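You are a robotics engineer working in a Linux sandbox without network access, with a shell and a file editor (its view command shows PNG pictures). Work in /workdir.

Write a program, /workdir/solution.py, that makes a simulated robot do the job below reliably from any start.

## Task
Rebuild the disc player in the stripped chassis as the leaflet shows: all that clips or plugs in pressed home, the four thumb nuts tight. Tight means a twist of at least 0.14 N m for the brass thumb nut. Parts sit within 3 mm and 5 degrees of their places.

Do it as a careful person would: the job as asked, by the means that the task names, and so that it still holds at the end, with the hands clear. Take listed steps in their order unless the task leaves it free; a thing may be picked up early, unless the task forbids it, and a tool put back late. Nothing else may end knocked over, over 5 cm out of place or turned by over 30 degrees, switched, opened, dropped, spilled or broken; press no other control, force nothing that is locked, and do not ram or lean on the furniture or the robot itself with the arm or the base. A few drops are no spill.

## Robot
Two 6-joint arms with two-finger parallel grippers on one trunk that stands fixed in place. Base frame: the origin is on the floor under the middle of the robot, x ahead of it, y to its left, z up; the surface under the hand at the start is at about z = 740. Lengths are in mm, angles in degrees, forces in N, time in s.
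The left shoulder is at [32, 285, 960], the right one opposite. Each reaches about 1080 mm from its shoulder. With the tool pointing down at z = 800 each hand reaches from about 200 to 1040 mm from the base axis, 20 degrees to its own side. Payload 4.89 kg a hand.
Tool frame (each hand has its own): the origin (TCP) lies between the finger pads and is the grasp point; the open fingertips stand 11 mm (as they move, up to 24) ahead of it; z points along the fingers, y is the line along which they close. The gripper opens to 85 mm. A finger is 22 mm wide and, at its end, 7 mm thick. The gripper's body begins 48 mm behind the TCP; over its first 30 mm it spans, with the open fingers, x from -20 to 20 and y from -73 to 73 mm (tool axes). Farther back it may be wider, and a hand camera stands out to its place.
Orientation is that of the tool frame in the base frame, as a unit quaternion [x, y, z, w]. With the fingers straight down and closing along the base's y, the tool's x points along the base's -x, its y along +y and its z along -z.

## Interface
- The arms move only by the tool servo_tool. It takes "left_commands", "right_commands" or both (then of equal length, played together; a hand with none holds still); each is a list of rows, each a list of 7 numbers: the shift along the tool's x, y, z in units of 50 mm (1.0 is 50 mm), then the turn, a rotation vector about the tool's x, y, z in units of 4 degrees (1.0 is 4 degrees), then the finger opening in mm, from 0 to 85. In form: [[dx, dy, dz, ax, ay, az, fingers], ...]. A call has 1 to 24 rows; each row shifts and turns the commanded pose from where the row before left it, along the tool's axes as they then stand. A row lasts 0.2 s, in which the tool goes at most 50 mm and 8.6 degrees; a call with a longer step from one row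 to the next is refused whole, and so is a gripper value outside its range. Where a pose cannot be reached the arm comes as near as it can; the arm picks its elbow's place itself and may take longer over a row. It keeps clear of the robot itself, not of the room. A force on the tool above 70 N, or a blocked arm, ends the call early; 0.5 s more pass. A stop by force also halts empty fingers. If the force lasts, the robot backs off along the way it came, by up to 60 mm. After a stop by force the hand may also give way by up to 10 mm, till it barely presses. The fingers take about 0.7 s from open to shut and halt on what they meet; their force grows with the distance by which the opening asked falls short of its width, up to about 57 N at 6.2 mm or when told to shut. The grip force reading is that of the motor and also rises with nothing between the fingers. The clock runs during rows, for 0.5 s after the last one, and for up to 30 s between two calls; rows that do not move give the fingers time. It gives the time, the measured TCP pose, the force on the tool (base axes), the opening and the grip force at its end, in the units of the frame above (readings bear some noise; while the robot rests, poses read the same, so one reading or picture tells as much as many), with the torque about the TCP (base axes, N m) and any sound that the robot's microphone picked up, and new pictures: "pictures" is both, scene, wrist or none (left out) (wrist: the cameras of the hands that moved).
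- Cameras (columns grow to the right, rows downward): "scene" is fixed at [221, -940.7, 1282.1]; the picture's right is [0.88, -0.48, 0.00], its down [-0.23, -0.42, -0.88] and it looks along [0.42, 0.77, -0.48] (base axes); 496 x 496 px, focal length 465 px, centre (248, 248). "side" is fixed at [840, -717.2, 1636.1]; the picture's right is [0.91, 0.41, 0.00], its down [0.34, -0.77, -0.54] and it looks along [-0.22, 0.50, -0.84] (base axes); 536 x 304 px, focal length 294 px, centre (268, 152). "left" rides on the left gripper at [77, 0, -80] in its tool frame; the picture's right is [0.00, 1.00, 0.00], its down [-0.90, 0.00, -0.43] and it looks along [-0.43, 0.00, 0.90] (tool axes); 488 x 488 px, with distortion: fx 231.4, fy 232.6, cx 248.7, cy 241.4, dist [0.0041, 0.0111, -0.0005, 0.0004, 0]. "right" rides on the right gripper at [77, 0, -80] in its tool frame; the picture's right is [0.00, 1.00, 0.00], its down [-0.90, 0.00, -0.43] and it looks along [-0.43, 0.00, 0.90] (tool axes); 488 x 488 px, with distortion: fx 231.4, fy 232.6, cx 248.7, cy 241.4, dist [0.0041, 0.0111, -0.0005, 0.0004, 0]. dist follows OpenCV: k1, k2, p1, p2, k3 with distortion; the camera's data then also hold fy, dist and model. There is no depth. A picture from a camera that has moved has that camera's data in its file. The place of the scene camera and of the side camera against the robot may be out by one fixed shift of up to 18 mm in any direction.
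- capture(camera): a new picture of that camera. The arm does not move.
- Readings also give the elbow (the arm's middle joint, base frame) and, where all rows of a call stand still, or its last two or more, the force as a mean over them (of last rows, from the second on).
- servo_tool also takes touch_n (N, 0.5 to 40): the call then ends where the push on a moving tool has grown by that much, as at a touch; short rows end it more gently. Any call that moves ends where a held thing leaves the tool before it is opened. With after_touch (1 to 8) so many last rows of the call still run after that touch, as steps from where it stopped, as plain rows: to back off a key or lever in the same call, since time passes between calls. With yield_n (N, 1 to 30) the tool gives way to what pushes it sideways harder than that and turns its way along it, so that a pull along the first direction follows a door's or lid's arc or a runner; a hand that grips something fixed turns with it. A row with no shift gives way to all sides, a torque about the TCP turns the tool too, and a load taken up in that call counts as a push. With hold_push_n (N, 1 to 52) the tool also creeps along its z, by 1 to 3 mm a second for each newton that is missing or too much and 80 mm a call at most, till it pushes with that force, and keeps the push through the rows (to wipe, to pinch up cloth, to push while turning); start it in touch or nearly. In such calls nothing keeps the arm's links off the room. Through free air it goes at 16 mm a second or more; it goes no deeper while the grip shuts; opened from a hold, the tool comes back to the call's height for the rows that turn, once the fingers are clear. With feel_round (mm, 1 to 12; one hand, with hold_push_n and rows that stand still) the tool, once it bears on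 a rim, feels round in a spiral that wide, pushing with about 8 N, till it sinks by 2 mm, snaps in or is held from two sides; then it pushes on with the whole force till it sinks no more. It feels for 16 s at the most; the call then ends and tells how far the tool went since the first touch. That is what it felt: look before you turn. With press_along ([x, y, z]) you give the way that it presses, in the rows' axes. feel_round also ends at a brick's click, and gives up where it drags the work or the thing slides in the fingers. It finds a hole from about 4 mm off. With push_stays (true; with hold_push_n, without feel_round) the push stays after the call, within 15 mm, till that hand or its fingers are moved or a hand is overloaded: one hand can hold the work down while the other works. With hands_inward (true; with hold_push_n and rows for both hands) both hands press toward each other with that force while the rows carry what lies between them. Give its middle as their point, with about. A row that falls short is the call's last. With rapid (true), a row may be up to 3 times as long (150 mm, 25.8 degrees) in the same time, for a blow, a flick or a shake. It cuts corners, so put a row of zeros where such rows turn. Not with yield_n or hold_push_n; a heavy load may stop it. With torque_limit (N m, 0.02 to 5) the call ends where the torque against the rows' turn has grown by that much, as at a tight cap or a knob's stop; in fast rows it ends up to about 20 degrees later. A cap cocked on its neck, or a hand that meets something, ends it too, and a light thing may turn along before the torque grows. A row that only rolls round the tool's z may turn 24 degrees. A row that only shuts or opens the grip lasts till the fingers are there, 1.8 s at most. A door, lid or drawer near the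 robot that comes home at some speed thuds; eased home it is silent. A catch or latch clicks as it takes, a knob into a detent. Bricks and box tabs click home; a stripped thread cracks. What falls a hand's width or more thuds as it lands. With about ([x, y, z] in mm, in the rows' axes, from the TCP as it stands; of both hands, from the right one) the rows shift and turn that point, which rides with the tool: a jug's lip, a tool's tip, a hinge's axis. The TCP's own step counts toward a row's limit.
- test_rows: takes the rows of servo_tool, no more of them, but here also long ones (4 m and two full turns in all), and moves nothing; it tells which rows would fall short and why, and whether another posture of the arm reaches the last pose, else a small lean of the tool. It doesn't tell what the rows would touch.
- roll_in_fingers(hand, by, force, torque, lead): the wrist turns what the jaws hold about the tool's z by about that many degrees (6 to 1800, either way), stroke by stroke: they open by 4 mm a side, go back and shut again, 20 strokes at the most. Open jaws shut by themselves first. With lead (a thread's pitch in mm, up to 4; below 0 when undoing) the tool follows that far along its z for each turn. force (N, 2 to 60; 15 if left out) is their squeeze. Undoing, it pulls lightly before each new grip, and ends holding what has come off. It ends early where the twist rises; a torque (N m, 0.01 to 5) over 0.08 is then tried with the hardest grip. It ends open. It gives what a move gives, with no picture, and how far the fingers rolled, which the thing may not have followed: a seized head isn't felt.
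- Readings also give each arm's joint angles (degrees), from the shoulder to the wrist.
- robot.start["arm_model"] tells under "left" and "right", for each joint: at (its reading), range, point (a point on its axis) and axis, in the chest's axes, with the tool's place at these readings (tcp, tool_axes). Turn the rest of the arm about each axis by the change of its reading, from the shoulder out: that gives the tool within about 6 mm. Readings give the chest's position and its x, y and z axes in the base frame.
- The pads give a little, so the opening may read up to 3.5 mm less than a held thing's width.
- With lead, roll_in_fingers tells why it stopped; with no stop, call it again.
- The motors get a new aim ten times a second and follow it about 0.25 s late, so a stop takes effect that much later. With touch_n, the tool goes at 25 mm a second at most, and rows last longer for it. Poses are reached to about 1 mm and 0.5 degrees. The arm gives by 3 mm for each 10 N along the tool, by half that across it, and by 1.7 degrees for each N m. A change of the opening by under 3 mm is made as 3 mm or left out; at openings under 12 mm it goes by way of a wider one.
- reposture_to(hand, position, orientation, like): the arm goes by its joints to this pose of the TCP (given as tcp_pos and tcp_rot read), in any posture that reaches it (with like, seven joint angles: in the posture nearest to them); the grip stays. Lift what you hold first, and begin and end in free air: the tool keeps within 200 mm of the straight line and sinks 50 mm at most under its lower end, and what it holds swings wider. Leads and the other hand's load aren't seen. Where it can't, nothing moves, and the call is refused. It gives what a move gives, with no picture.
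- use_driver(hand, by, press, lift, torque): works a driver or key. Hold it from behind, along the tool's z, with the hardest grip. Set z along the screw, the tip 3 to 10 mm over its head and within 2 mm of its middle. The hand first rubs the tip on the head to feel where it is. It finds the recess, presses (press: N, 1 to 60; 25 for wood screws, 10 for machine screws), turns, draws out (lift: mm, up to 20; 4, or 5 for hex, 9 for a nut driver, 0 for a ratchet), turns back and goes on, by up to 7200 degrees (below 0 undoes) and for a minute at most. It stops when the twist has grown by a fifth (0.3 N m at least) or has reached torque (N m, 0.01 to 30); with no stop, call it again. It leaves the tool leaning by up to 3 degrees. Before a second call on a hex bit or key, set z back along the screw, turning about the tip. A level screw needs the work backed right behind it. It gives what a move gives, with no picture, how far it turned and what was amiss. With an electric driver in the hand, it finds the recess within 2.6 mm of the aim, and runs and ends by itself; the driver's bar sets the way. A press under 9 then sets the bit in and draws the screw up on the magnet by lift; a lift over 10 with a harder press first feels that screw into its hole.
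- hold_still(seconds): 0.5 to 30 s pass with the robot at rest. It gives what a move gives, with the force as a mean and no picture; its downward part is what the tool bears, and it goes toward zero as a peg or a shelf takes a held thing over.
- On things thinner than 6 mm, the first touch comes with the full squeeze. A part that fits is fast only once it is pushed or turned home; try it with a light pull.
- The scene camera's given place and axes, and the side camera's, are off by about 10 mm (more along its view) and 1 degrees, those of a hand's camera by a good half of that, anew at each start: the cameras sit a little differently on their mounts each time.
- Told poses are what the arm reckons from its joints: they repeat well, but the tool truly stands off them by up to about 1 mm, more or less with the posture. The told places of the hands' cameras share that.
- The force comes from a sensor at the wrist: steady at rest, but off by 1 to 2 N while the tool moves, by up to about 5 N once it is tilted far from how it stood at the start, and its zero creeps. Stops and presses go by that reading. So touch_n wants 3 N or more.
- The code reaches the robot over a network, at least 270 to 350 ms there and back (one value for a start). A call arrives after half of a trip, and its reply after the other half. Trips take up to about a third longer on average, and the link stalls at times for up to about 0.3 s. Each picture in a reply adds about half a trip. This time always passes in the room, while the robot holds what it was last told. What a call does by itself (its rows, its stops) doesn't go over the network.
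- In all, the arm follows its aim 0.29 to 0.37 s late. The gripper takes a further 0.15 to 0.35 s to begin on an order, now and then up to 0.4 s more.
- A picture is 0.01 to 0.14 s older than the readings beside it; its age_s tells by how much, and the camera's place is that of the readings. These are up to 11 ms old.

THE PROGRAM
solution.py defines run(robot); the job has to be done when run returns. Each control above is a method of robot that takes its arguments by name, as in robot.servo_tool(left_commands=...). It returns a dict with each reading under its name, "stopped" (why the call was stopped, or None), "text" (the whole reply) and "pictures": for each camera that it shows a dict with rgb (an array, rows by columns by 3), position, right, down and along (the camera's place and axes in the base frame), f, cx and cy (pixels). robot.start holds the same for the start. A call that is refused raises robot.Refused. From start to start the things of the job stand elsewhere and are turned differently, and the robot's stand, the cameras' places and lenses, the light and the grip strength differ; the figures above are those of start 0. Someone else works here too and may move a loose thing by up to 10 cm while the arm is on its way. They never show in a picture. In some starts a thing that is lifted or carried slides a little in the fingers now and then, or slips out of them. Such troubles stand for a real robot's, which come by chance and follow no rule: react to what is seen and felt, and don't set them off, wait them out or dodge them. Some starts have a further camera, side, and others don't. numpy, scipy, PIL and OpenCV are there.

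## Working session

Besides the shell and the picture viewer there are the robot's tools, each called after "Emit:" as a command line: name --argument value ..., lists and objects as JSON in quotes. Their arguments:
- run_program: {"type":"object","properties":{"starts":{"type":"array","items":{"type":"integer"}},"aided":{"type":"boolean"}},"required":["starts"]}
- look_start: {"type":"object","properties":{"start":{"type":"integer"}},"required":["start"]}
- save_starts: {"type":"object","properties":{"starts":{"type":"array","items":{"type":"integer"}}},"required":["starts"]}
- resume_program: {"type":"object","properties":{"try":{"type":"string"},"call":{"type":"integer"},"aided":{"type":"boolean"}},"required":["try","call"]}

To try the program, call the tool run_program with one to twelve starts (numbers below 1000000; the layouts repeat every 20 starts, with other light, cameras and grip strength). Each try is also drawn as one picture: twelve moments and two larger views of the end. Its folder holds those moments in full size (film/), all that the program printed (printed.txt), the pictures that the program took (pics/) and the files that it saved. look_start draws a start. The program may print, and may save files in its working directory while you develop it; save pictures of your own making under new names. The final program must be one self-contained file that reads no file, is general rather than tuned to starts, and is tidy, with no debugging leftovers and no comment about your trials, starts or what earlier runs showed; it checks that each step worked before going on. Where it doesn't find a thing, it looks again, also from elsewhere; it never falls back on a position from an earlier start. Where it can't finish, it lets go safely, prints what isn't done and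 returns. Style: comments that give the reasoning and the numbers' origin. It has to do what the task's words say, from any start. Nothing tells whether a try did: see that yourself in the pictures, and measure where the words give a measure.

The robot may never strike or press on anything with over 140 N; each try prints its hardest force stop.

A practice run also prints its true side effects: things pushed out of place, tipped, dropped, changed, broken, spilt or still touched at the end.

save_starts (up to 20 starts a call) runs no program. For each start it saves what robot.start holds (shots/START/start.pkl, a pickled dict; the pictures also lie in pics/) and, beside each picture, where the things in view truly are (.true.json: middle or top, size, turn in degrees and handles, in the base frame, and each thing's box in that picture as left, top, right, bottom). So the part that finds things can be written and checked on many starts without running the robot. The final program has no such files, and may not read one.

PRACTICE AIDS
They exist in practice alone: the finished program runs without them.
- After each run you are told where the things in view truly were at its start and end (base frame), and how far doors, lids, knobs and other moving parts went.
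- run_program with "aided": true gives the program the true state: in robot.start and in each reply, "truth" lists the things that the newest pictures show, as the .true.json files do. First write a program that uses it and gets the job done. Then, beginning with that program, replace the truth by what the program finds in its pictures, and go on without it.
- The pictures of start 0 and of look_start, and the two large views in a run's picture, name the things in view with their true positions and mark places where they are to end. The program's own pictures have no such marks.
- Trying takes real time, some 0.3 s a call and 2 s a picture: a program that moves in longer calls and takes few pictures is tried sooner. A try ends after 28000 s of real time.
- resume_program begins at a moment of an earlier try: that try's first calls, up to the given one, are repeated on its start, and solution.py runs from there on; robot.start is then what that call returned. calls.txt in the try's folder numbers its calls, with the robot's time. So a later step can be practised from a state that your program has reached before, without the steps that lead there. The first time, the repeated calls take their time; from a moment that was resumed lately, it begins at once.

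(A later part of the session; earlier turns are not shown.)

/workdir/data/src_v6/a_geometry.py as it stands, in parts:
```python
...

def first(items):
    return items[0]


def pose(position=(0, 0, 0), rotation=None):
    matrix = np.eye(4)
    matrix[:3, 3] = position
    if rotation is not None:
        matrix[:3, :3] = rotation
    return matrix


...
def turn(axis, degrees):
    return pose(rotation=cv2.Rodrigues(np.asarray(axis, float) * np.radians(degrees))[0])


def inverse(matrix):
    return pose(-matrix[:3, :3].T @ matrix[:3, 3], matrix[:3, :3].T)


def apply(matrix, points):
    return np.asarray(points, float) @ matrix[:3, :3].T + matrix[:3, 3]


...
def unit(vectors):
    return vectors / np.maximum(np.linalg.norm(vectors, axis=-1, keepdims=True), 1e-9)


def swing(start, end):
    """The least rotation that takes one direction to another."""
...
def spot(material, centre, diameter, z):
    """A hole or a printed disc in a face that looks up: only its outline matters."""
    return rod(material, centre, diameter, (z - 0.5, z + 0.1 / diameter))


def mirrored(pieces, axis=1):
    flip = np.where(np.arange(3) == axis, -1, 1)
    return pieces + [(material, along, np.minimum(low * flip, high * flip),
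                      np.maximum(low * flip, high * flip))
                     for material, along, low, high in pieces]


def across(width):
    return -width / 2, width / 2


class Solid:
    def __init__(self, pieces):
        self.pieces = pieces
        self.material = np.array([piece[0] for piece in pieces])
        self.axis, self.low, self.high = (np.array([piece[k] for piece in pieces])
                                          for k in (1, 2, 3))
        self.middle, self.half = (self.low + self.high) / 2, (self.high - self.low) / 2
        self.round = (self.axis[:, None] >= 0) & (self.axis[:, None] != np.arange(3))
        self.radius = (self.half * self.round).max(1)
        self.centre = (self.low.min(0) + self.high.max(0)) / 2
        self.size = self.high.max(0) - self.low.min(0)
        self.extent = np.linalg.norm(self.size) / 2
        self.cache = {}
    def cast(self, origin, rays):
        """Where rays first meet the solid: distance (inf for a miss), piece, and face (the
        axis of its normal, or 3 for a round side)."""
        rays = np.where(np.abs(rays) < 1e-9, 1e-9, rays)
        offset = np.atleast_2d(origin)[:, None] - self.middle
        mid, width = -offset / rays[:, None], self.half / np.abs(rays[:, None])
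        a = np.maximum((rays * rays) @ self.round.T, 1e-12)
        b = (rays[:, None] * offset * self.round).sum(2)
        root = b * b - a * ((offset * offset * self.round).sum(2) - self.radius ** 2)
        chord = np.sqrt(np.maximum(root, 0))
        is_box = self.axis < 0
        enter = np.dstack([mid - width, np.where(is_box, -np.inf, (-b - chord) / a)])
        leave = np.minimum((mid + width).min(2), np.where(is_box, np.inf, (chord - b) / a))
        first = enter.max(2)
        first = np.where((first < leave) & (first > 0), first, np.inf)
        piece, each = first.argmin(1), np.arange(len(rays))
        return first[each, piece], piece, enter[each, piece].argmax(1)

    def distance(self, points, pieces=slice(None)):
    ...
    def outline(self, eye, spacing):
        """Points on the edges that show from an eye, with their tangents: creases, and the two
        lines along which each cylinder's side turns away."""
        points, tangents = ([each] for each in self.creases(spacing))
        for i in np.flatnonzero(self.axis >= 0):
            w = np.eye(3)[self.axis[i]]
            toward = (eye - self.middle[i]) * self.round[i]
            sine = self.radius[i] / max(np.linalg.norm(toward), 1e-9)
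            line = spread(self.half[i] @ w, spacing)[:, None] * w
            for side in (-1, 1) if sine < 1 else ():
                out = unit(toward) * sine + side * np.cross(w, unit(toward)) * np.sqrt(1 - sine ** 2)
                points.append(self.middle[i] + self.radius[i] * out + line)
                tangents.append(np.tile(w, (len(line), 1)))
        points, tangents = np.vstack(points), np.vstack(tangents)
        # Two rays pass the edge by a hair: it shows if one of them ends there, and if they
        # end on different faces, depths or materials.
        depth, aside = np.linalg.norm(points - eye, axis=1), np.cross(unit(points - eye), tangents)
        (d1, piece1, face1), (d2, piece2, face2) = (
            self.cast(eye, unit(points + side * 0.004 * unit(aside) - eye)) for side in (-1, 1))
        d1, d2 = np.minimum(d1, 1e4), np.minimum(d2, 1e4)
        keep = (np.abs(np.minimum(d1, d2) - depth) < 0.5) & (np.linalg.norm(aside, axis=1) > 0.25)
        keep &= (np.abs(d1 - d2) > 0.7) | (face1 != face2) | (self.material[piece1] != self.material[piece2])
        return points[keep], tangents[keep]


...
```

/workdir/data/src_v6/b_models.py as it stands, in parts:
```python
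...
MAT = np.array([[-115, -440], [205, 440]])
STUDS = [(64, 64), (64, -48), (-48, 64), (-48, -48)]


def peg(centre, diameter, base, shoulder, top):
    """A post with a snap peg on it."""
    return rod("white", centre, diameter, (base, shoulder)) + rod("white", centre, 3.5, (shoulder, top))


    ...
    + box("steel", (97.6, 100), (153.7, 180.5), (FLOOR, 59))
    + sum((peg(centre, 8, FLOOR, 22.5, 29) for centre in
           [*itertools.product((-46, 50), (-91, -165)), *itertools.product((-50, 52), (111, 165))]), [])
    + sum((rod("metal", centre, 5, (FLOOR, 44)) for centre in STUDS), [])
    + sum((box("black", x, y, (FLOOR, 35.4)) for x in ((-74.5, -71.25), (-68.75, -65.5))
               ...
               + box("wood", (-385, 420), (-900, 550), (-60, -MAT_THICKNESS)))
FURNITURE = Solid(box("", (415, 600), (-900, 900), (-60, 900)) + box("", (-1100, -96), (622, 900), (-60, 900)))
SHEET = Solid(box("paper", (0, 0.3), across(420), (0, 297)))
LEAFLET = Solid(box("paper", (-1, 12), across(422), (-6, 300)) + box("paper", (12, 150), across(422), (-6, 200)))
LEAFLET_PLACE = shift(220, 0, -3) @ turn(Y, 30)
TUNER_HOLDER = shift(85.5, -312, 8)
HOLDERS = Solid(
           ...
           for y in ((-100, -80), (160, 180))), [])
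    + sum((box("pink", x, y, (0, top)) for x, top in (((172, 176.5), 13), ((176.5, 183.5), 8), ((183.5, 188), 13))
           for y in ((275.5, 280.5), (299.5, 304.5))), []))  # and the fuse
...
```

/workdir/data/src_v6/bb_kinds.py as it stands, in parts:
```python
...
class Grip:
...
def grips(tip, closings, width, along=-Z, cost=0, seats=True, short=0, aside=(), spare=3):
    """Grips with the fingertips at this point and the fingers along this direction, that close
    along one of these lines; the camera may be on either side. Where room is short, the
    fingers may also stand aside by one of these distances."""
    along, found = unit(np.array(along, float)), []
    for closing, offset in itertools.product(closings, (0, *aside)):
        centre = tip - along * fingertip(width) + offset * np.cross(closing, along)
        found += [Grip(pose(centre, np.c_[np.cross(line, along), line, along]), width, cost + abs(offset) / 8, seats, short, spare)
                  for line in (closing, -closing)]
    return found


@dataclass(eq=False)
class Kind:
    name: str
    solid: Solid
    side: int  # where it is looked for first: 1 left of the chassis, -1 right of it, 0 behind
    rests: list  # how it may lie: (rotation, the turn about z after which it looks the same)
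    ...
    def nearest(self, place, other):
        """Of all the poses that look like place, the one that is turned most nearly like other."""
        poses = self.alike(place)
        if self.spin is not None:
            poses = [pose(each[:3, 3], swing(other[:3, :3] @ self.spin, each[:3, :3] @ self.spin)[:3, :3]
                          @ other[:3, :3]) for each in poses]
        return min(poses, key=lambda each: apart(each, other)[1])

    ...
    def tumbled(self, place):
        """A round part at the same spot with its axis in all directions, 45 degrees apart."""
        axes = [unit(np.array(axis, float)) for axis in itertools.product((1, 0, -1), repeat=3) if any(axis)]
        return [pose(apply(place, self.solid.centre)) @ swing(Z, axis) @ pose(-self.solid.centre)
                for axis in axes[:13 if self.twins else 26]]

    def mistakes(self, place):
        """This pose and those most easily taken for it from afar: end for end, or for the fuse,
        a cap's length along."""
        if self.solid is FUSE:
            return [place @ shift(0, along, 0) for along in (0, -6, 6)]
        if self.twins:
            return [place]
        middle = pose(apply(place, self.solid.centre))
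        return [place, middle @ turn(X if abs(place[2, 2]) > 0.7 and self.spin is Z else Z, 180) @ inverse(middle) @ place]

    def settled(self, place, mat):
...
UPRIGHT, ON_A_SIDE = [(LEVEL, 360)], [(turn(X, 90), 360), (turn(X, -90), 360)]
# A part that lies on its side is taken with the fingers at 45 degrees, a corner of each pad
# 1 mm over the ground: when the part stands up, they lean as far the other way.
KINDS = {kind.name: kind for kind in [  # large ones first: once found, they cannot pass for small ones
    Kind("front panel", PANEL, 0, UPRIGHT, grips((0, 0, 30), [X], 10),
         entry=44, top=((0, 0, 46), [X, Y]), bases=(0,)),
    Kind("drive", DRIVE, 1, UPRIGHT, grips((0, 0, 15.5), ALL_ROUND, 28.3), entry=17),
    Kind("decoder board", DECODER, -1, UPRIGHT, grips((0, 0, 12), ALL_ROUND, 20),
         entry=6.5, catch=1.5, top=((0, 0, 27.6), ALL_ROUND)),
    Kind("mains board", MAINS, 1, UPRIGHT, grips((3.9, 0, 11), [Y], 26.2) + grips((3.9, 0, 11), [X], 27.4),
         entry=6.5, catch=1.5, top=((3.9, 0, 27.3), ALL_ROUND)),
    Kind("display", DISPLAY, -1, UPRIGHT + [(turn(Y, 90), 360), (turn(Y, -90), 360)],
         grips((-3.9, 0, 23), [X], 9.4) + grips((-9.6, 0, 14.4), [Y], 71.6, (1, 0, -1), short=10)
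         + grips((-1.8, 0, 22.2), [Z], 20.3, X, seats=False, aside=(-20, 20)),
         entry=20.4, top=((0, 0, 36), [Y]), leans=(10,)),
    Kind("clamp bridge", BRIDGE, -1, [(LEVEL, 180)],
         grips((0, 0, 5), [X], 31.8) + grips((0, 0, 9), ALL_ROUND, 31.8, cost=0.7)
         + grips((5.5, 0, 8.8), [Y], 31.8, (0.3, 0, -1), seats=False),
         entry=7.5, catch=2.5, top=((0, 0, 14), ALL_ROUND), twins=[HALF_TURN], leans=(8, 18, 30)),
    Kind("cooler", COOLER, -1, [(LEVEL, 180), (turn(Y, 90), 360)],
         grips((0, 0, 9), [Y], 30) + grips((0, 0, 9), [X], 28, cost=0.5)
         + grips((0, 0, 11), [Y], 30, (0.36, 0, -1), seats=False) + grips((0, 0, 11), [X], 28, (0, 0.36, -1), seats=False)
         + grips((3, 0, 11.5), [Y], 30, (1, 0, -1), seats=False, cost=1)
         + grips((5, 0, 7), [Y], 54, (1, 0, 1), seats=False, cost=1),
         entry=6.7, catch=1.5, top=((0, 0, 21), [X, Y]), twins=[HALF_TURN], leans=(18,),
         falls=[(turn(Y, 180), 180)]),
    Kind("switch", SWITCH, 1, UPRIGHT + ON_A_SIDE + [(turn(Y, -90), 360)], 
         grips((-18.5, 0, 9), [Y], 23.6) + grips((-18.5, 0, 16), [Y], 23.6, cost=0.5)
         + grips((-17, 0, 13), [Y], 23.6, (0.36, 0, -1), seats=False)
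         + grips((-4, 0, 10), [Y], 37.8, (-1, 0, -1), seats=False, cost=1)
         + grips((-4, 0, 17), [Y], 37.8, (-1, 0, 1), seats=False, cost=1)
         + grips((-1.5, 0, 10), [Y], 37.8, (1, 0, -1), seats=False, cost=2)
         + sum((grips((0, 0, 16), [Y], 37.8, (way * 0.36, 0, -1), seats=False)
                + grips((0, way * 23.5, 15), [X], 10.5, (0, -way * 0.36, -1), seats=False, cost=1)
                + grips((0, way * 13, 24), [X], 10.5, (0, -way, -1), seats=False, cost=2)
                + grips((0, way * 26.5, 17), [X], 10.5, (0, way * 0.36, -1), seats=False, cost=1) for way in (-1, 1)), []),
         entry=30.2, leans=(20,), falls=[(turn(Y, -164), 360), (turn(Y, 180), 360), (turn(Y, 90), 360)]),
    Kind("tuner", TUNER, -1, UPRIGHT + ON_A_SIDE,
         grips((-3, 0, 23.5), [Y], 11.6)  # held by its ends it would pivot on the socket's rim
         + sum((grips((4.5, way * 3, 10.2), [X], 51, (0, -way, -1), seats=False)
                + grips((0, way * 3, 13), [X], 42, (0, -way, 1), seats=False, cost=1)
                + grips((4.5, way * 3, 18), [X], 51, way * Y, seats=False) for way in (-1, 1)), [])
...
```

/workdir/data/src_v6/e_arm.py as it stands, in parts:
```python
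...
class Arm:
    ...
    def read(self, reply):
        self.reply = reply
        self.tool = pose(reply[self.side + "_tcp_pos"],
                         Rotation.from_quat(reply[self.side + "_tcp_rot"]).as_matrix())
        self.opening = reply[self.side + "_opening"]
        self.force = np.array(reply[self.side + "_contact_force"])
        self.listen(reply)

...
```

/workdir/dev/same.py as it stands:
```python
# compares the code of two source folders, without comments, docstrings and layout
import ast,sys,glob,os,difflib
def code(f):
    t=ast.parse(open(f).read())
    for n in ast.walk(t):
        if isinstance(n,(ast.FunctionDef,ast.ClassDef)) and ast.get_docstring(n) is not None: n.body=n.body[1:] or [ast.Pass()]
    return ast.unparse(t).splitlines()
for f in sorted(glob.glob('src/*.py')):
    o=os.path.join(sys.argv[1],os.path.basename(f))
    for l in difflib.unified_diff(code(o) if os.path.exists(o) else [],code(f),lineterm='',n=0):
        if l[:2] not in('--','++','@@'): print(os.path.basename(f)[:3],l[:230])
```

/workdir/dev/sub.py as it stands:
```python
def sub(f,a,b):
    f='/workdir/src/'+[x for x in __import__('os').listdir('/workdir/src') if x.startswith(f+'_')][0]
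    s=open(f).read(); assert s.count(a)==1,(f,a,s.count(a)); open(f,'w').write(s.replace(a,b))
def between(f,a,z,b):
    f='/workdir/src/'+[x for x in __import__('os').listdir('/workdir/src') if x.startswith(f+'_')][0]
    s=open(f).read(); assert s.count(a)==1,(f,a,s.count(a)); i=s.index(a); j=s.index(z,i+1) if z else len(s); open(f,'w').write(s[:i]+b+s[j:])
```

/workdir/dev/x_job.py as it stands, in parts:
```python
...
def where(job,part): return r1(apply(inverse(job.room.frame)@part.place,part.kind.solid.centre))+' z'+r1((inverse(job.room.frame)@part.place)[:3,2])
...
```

```bash
cd /workdir && cat > /tmp/t1.py <<'E'
exec(open('/workdir/dev/sub.py').read())
sub('a','''                out = unit(toward) * sine + side * np.cross(w, unit(toward)) * np.sqrt(1 - sine ** 2)
''','''                out = unit(toward * sine + side * np.cross(w, toward) * np.sqrt(1 - sine ** 2))
''')
sub('a','''        keep &= (np.abs(d1 - d2) > 0.7) | (face1 != face2) | (self.material[piece1] != self.material[piece2])
''','''        keep &= ((np.abs(d1 - d2) > 0.7) | (face1 != face2)
                 | (self.material[piece1] != self.material[piece2]))
''')
sub('a','''        first = enter.max(2)
        first = np.where((first < leave) & (first > 0), first, np.inf)
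        piece, each = first.argmin(1), np.arange(len(rays))
        return first[each, piece], piece, enter[each, piece].argmax(1)
''','''        depth = enter.max(2)
        depth = np.where((depth < leave) & (depth > 0), depth, np.inf)
        piece, each = depth.argmin(1), np.arange(len(rays))
        return depth[each, piece], piece, enter[each, piece].argmax(1)
''')
sub('a','''def first(items):
    return items[0]
''','''def first(items):
    return items[0]


def second(items):
    return items[1]
''')
sub('a','''class Solid:
    def __init__(self, pieces):
        self.pieces = pieces
''','''class Solid:
    """Made of pieces (material, axis, low corner, high corner); a box's axis is -1."""

    def __init__(self, pieces):
''')

sub('b','''    return rod("white", centre, diameter, (base, shoulder)) + rod("white", centre, 3.5, (shoulder, top))
''','''    return (rod("white", centre, diameter, (base, shoulder))
            + rod("white", centre, 3.5, (shoulder, top)))
''')
sub('b','''    + sum((peg(centre, 8, FLOOR, 22.5, 29) for centre in
           [*itertools.product((-46, 50), (-91, -165)), *itertools.product((-50, 52), (111, 165))]), [])
''','''    + sum((peg(centre, 8, FLOOR, 22.5, 29) for centre in POSTS), [])
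''')
sub('b','''STUDS = [(64, 64), (64, -48), (-48, 64), (-48, -48)]
''','''STUDS = [(64, 64), (64, -48), (-48, 64), (-48, -48)]
POSTS = [*itertools.product((-46, 50), (-91, -165)), *itertools.product((-50, 52), (111, 165))]
''')
sub('b','''FURNITURE = Solid(box("", (415, 600), (-900, 900), (-60, 900)) + box("", (-1100, -96), (622, 900), (-60, 900)))
''','''FURNITURE = Solid(box("", (415, 600), (-900, 900), (-60, 900))
                  + box("", (-1100, -96), (622, 900), (-60, 900)))
''')
sub('b','''LEAFLET = Solid(box("paper", (-1, 12), across(422), (-6, 300)) + box("paper", (12, 150), across(422), (-6, 200)))
''','''LEAFLET = Solid(box("paper", (-1, 12), across(422), (-6, 300))
                + box("paper", (12, 150), across(422), (-6, 200)))
''')
between('b','''    + sum((box("pink", x, y, (0, top)) for x, top''',None,'''    + sum((box("pink", x, y, (0, top))  # and the fuse
           for x, top in (((172, 176.5), 13), ((176.5, 183.5), 8), ((183.5, 188), 13))
           for y in ((275.5, 280.5), (299.5, 304.5))), []))


def eyelets(xs, y):
    return mirrored(sum((spot("pad", (x, y), 8.8, 1.6) + spot("hole", (x, y), 4.5, 1.6)
                         for x in xs), []))


DECODER = Solid(
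    box("green", across(130), across(88), (0, 1.6)) + eyelets((-58, 38), 37)
    + rod("navy", (0, 0), 20, (1.6, 27.6)) + spot("metal", (0, 0), 15.3, 27.6)  # capacitor
    + box("black", (-50, -26), (-11, 15), (1.6, 4.6))  # chip
    + peg((-38, 24), 7, 1.6, 4.4, 11.3) + peg((-38, -20), 7, 1.6, 4.4, 11.3)
    + box("black", (-12, 24.7), (-34.9, -27.1), (1.6, 9.3))  # the tuner's socket
    + box("black", (50.3, 63.3), (-28, 36), (1.6, 15.7)))  # jacks
MAINS = Solid(
    box("brown", across(130), across(68), (0, 1.6)) + eyelets((-58, 44), 27)
    + box("yellow", (-9.8, 17.6), across(25.6), (1.6, 27))  # transformer
    + box("black", (-1, 9), across(26.2), (1.6, 27.3))
    + rod("black", (47, 0), 19.5, (1.6, 21.6)) + spot("metal", (47, 0), 15, 21.6)  # capacitor
    + mirrored(box("metal", (-44.7, -35.3), (10.4, 17.2), (1.6, 13.7))))  # fuse clips
SWITCH = Solid(
    mirrored(box("black", (1.7, 5.25), across(37.8), (0, 27.8)), axis=0)  # flanges
    + box("black", across(10.5), across(30), (0, 27.8))
    + box("black", (-19.6, -5.25), across(23.6), (0, 23.6))
    + box("red", (5.25, 7.4), across(15.8), (8, 21)))  # rocker
FUSE = Solid(rod("white", (0, 0), 5.6, (-10, 10), axis=1)
             + mirrored(rod("metal", (0, 0), 5.9, (10, 16), axis=1)))
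TUNER = Solid(
    box("metal", across(42), across(11.6), (0, 26.6))
    + sum((box("metal", x, across(2), (-6.6, 0)) for x in ((-15, 3), (8.5, 15.5))), [])  # tongues
    + rod("brass", (0, 18), 7.7, (21, 30), axis=0))  # aerial socket
COOLER = Solid(
    box("metal", across(28), across(54), (0, 2.8)) + mirrored(spot("hole", (0, 22), 4.5, 2.8))
    + sum((box("metal", across(28), np.add(across(1.5), 4.75 * k), (2.8, 21))  # fins
           for k in range(-3, 4)), []))
DAMPER = Solid(rod("blue", (0, 0), 15.6, (0.2, 11.8)) + rod("hole", (0, 0), 4.8, (0.18, 11.82)))
DRIVE = Solid(
    box("black", across(136), across(136), (0, 7))
    + mirrored(mirrored(spot("hole", (56, 56), 6, 7)), axis=0)
    + rod("black", (0, 0), 23.7, (7, 17)) + rod("black", (0, 0), 28.3, (17, 21))  # motor, turntable
    + rod("brass", (0, 0), 12, (21, 23)) + rod("white", (-34, 30), 27, (7, 8.2))  # hub, gear
    + box("metal", (26, 52), across(26), (7, 14))  # laser
    + box("metal", (-68, -64), across(75.4), (7, 14.7))  # bar
    + mirrored(rod("black", (0, 62), 9.8, (7, 23.5)) + rod("black", (0, 62), 3.5, (23.5, 31))))
NUT = Solid(rod("brass", (0, 0), 19.2, (3.5, 12.7))  # wheel
            + rod("brass", (0, 0), 11.5, (0, 3.5))  # boss
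            + rod("hole", (0, 0), 5, (-0.02, 12.72)))
BRIDGE = Solid(
    box("black", across(23.6), across(138), (0, 4)) + mirrored(spot("hole", (0, 62), 4.6, 4))
    + mirrored(box("black", (9.6, 11.8), across(107.5), (4, 8)), axis=0)  # ribs
    + rod("black", (0, 0), 31.8, (4, 14))  # boss
    + spot("white", (0, 0), 21.7, 14) + spot("black", (0, 0), 5.8, 14))
DISPLAY = Solid(box("blue", across(1.6), across(100), (0, 36))
                + box("glass", (-8.6, -0.8), across(71.6), (12, 32.3)))
BUTTONS = [(y, 24.3) for y in (93, 106, 119, 146)]
PANEL = Solid(
    box("black", across(10), across(355), (0, 46))
    + box("slot", (-5.02, -4.5), (-53.6, 69.6), (24.4, 35.6))  # for the disc
    + box("slot", (-5.02, -4.5), (-157, -75), (15.3, 37))  # for the display
    + sum((rod("button", centre, 10.5, (-5.02, -4.5), axis=0) for centre in BUTTONS), []))
''')

sub('bb','''        found += [Grip(pose(centre, np.c_[np.cross(line, along), line, along]), width, cost + abs(offset) / 8, seats, short, spare)
                  for line in (closing, -closing)]
''','''        for line in (closing, -closing):
            tool = pose(centre, np.c_[np.cross(line, along), line, along])
            found.append(Grip(tool, width, cost + abs(offset) / 8, seats, short, spare))
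''')
sub('bb','''    return found


@dataclass(eq=False)
class Kind:''','''    return found


turning_grips = functools.partial(grips, seats=False)


@dataclass(eq=False)
class Kind:''')
sub('bb','''            poses = [pose(each[:3, 3], swing(other[:3, :3] @ self.spin, each[:3, :3] @ self.spin)[:3, :3]
                          @ other[:3, :3]) for each in poses]
''','''            axis = other[:3, :3] @ self.spin
            poses = [pose(each[:3, 3], (swing(axis, each[:3, :3] @ self.spin) @ other)[:3, :3])
                     for each in poses]
''')
sub('bb','''        axes = [unit(np.array(axis, float)) for axis in itertools.product((1, 0, -1), repeat=3) if any(axis)]
        return [pose(apply(place, self.solid.centre)) @ swing(Z, axis) @ pose(-self.solid.centre)
                for axis in axes[:13 if self.twins else 26]]
''','''        axes = [axis for axis in itertools.product((1.0, 0.0, -1.0), repeat=3) if any(axis)]
        return [pose(apply(place, self.solid.centre)) @ swing(Z, axis) @ pose(-self.solid.centre)
                for axis in unit(np.array(axes[:13 if self.twins else 26]))]
''')
sub('bb','''        return [place, middle @ turn(X if abs(place[2, 2]) > 0.7 and self.spin is Z else Z, 180) @ inverse(middle) @ place]
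''','''        axis = X if abs(place[2, 2]) > 0.7 and self.spin is Z else Z
        return [place, middle @ turn(axis, 180) @ inverse(middle) @ place]
''')
between('bb','''# A part that lies on its side is taken''',None,'''# A part that lies on its side is taken with the fingers at 45 degrees, a corner of each pad
# 1 mm over the ground: when the part stands up, they lean as far the other way. Fingers that
# lean by 20 degrees (0.36) suit a part that leans, or lies close by a wall.
# The large parts come first: once they are found, no piece of them can pass for a small one.
KINDS = {kind.name: kind for kind in [
    Kind("front panel", PANEL, 0, UPRIGHT, grips((0, 0, 30), [X], 10),
         entry=44, top=((0, 0, 46), [X, Y]), bases=(0,)),
    Kind("drive", DRIVE, 1, UPRIGHT, grips((0, 0, 15.5), ALL_ROUND, 28.3), entry=17),
    Kind("decoder board", DECODER, -1, UPRIGHT, grips((0, 0, 12), ALL_ROUND, 20),
         entry=6.5, catch=1.5, top=((0, 0, 27.6), ALL_ROUND)),
    Kind("mains board", MAINS, 1, UPRIGHT,
         grips((3.9, 0, 11), [Y], 26.2) + grips((3.9, 0, 11), [X], 27.4),
         entry=6.5, catch=1.5, top=((3.9, 0, 27.3), ALL_ROUND)),
    Kind("display", DISPLAY, -1, UPRIGHT + [(turn(Y, 90), 360), (turn(Y, -90), 360)],
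         grips((-3.9, 0, 23), [X], 9.4) + grips((-9.6, 0, 14.4), [Y], 71.6, (1, 0, -1), short=10)
         + turning_grips((-1.8, 0, 22.2), [Z], 20.3, X, aside=(-20, 20)),
         entry=20.4, top=((0, 0, 36), [Y]), leans=(10,)),
    Kind("clamp bridge", BRIDGE, -1, [(LEVEL, 180)],
         grips((0, 0, 5), [X], 31.8) + grips((0, 0, 9), ALL_ROUND, 31.8, cost=0.7)
         + turning_grips((5.5, 0, 8.8), [Y], 31.8, (0.3, 0, -1)),
         entry=7.5, catch=2.5, top=((0, 0, 14), ALL_ROUND), twins=[HALF_TURN], leans=(8, 18, 30)),
    Kind("cooler", COOLER, -1, [(LEVEL, 180), (turn(Y, 90), 360)],
         grips((0, 0, 9), [Y], 30) + grips((0, 0, 9), [X], 28, cost=0.5)
         + turning_grips((0, 0, 11), [Y], 30, (0.36, 0, -1))
         + turning_grips((0, 0, 11), [X], 28, (0, 0.36, -1))
         + turning_grips((3, 0, 11.5), [Y], 30, (1, 0, -1), cost=1)
         + turning_grips((5, 0, 7), [Y], 54, (1, 0, 1), cost=1),
         entry=6.7, catch=1.5, top=((0, 0, 21), [X, Y]), twins=[HALF_TURN], leans=(18,),
         falls=[(turn(Y, 180), 180)]),
    Kind("switch", SWITCH, 1, UPRIGHT + ON_A_SIDE + [(turn(Y, -90), 360)],
         grips((-18.5, 0, 9), [Y], 23.6) + grips((-18.5, 0, 16), [Y], 23.6, cost=0.5)
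         + turning_grips((-17, 0, 13), [Y], 23.6, (0.36, 0, -1))
         + turning_grips((-4, 0, 10), [Y], 37.8, (-1, 0, -1), cost=1)
         + turning_grips((-4, 0, 17), [Y], 37.8, (-1, 0, 1), cost=1)
         + turning_grips((-1.5, 0, 10), [Y], 37.8, (1, 0, -1), cost=2)
         + sum((turning_grips((0, 0, 16), [Y], 37.8, (way * 0.36, 0, -1))
                + turning_grips((0, way * 23.5, 15), [X], 10.5, (0, -way * 0.36, -1), cost=1)
                + turning_grips((0, way * 13, 24), [X], 10.5, (0, -way, -1), cost=2)
                + turning_grips((0, way * 26.5, 17), [X], 10.5, (0, way * 0.36, -1), cost=1)
                for way in (-1, 1)), []),
         entry=30.2, leans=(20,),
         falls=[(turn(Y, -164), 360), (turn(Y, 180), 360), (turn(Y, 90), 360)]),
    Kind("tuner", TUNER, -1, UPRIGHT + ON_A_SIDE,
         grips((-3, 0, 23.5), [Y], 11.6)  # held by its ends it would pivot on the socket's rim
         + sum((turning_grips((4.5, way * 3, 10.2), [X], 51, (0, -way, -1))
                + turning_grips((0, way * 3, 13), [X], 42, (0, -way, 1), cost=1)
                + turning_grips((4.5, way * 3, 18), [X], 51, way * Y) for way in (-1, 1)), [])
         + turning_grips((0, 0, 14), [Y], 11.6, (-1, 0, -1), cost=1),
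         entry=6.6, catch=4, top=((0, 0, 26.6), [X, Y]), leans=(15,), bases=(-8, 0, 1.4),
         falls=[(turn(Y, 180), 360), (turn(Y, -90), 360)]),
    Kind("thumb nut", NUT, -1, [(LEVEL, 0), (turn(X, 180), 0), (turn(X, 90), 360)],
         grips((0, 0, 4.6), [Y], 19.2, short=3.8)  # any lower, they would meet the drive's bar
         + turning_grips((0, 0, 8.5), [Y], 19.2) + turning_grips((5, 0, 5), [Y], 19.2)
         + turning_grips((0.8, 0, 5.5), [Y], 19.2, (1, 0, -1), short=3)
         + turning_grips((5, 0, 5.2), [Y], 19.2, (1, 0, 1), short=3.5)
         + turning_grips((3, 0, 6.4), [Z], 12.8, X, aside=(-6, 6)),
         entry=10, catch=5.3, spin=Z, leans=(30,)),
    Kind("damper", DAMPER, 1, [(LEVEL, 0), (turn(X, 90), 180)],
         grips((0, 0, 3), [Y], 16, aside=(5, 8))
         + grips((1, 0, 4.5), [Y], 16, (0.36, 0, -1), cost=0.5)
         + turning_grips((6, 0, 5.5), [Y], 16, (0.27, 0, -1))
         + turning_grips((4, 0, 6), [Y], 16, X, aside=(6,))
         + turning_grips((-0.8, 0, 4), [Y], 16, (1, 0, -1), short=4.5)
         + turning_grips((3, 0, 12.5), [Y], 16, (1, 0, 0.36))
         + turning_grips((3, 0, 15), [Y], 16, (1, 0, 0.36), cost=1)
         + turning_grips((5, 0, 6), [Z], 12, X, aside=(-6, 6))
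         + turning_grips((-1, 0, 6), [Z], 12, X, cost=1, aside=(-6, 6)),
         entry=29, twins=[turn(X, 180)], spin=Z, leans=(30,)),
    Kind("fuse", FUSE, 1, [(LEVEL, 180)],
         # Held by the upper half of its ends, it dips into its clips before the pads land on them.
         grips((0, 0, 0), [Y], 32, short=2.7, aside=(5, 8), spare=0.7)
         + turning_grips((10, 0, -1.5), [Y], 32, cost=2, spare=0.7)
         + turning_grips((0, 0, -2), [X], 5.8, aside=(8, 16, 19, 22), spare=0.7)
         + turning_grips((0, 19, -1), [X], 5.8, (0, 0.2, -1), cost=2.5, spare=0),
         entry=7, catch=3, top=((0, 0, 2.8), [Y]), twins=[HALF_TURN], spin=Y, leans=(15,),
         bases=(-8, 0, 8)),
]}


@dataclass
class Step:
    name: str
    carrier: str  # what the part sits on
    seat: tuple  # where, in the carrier's frame


# The leaflet's steps in their order.
STEPS = [
    Step("decoder board", "chassis", (12, -128, 22.9)),
    Step("mains board", "chassis", (8, 138, 22.9)),
    Step("switch", "chassis", (98.8, 138.1, 29.2)),
    Step("fuse", "mains board", (-40, 0, 10.6)),
    Step("tuner", "decoder board", (6.35, -31, 9.3)),
    Step("cooler", "decoder board", (-38, 2, 4.8)),
    *(Step("damper", "chassis", (*stud, FLOOR)) for stud in STUDS),
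    Step("drive", "chassis", (8, 8, 27)),
    *(Step("thumb nut", "chassis", (*stud, 34)) for stud in STUDS),
    Step("clamp bridge", "drive", (0, 0, 23.5)),
    Step("display", "chassis", (-70, -116, FLOOR)),
    Step("front panel", "chassis", (-91, 0, FLOOR)),
]
''')
E
python3 /tmp/t1.py; grep -n "\.pieces" src/*.py dev/*.py | head; python3 dev/same.py data/src_v6 | cut -c1-200; awk 'length>100{print FILENAME": "FNR}' src/a_* src/b*
```

```text
dev/dims.py:26:            d=np.array([np.abs(Solid([p]).distance(e.points))+0.01*np.sort(np.where(Solid([p]).round[0],0,np.abs(np.abs(e.points-(p[2]+p[3])/2)-(p[3]-p[2])/2)),axis=1)[:,1] for p in S.pieces]).argmin(0)
a_g +
a_g +def second(items):
a_g +    return items[1]
a_g -        self.pieces = pieces
a_g -        first = enter.max(2)
a_g -        first = np.where((first < leave) & (first > 0), first, np.inf)
a_g -        piece, each = (first.argmin(1), np.arange(len(rays)))
a_g -        return (first[each, piece], piece, enter[each, piece].argmax(1))
a_g +        depth = enter.max(2)
a_g +        depth = np.where((depth < leave) & (depth > 0), depth, np.inf)
a_g +        piece, each = (depth.argmin(1), np.arange(len(rays)))
a_g +        return (depth[each, piece], piece, enter[each, piece].argmax(1))
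a_g -                out = unit(toward) * sine + side * np.cross(w, unit(toward)) * np.sqrt(1 - sine ** 2)
a_g +                out = unit(toward * sine + side * np.cross(w, toward) * np.sqrt(1 - sine ** 2))
b_m +POSTS = [*itertools.product((-46, 50), (-91, -165)), *itertools.product((-50, 52), (111, 165))]
b_m -CHASSIS = Solid(box('steel', (-100, 100), across(361), (11.5, FLOOR)) + mirrored(box('steel', (-100, 100), (178.1, 180.5), (FLOOR, 59)) + box('steel', (-100, -96.7), (169, 178.1), (FLOOR, 45.3)) 
b_m +CHASSIS = Solid(box('steel', (-100, 100), across(361), (11.5, FLOOR)) + mirrored(box('steel', (-100, 100), (178.1, 180.5), (FLOOR, 59)) + box('steel', (-100, -96.7), (169, 178.1), (FLOOR, 45.3)) 
b_m -TUNER = Solid(box('metal', across(42), across(11.6), (0, 26.6)) + box('metal', (-15, 3), across(2), (-6.6, 0)) + box('metal', (8.5, 15.5), across(2), (-6.6, 0)) + rod('brass', (0, 18), 7.7, (21, 
b_m -COOLER = Solid(box('metal', across(28), across(54), (0, 2.8)) + mirrored(spot('hole', (0, 22), 4.5, 2.8)) + sum((box('metal', across(28), 4.75 * k + np.array(across(1.5)), (2.8, 21)) for k in ran
b_m +TUNER = Solid(box('metal', across(42), across(11.6), (0, 26.6)) + sum((box('metal', x, across(2), (-6.6, 0)) for x in ((-15, 3), (8.5, 15.5))), []) + rod('brass', (0, 18), 7.7, (21, 30), axis=0))
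b_m +COOLER = Solid(box('metal', across(28), across(54), (0, 2.8)) + mirrored(spot('hole', (0, 22), 4.5, 2.8)) + sum((box('metal', across(28), np.add(across(1.5), 4.75 * k), (2.8, 21)) for k in range(
bb_ -        found += [Grip(pose(centre, np.c_[np.cross(line, along), line, along]), width, cost + abs(offset) / 8, seats, short, spare) for line in (closing, -closing)]
bb_ +        for line in (closing, -closing):
bb_ +            tool = pose(centre, np.c_[np.cross(line, along), line, along])
bb_ +            found.append(Grip(tool, width, cost + abs(offset) / 8, seats, short, spare))
bb_ +turning_grips = functools.partial(grips, seats=False)
bb_ -            poses = [pose(each[:3, 3], swing(other[:3, :3] @ self.spin, each[:3, :3] @ self.spin)[:3, :3] @ other[:3, :3]) for each in poses]
bb_ +            axis = other[:3, :3] @ self.spin
bb_ +            poses = [pose(each[:3, 3], (swing(axis, each[:3, :3] @ self.spin) @ other)[:3, :3]) for each in poses]
bb_ -        axes = [unit(np.array(axis, float)) for axis in itertools.product((1, 0, -1), repeat=3) if any(axis)]
bb_ -        return [pose(apply(place, self.solid.centre)) @ swing(Z, axis) @ pose(-self.solid.centre) for axis in axes[:13 if self.twins else 26]]
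bb_ +        axes = [axis for axis in itertools.product((1.0, 0.0, -1.0), repeat=3) if any(axis)]
bb_ +        return [pose(apply(place, self.solid.centre)) @ swing(Z, axis) @ pose(-self.solid.centre) for axis in unit(np.array(axes[:13 if self.twins else 26]))]
bb_ -        return [place, middle @ turn(X if abs(place[2, 2]) > 0.7 and self.spin is Z else Z, 180) @ inverse(middle) @ place]
bb_ +        axis = X if abs(place[2, 2]) > 0.7 and self.spin is Z else Z
bb_ +        return [place, middle @ turn(axis, 180) @ inverse(middle) @ place]
bb_ -KINDS = {kind.name: kind for kind in [Kind('front panel', PANEL, 0, UPRIGHT, grips((0, 0, 30), [X], 10), entry=44, top=((0, 0, 46), [X, Y]), bases=(0,)), Kind('drive', DRIVE, 1, UPRIGHT, grips((0
bb_ +KINDS = {kind.name: kind for kind in [Kind('front panel', PANEL, 0, UPRIGHT, grips((0, 0, 30), [X], 10), entry=44, top=((0, 0, 46), [X, Y]), bases=(0,)), Kind('drive', DRIVE, 1, UPRIGHT, grips((0
bb_ -STEPS = [Step('decoder board', 'chassis', (12, -128, 22.9)), Step('mains board', 'chassis', (8, 138, 22.9)), Step('switch', 'chassis', (98.8, 138.1, 29.2)), Step('fuse', 'mains board', (-40, 0, 1
bb_ +STEPS = [Step('decoder board', 'chassis', (12, -128, 22.9)), Step('mains board', 'chassis', (8, 138, 22.9)), Step('switch', 'chassis', (98.8, 138.1, 29.2)), Step('fuse', 'mains board', (-40, 0, 1
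```

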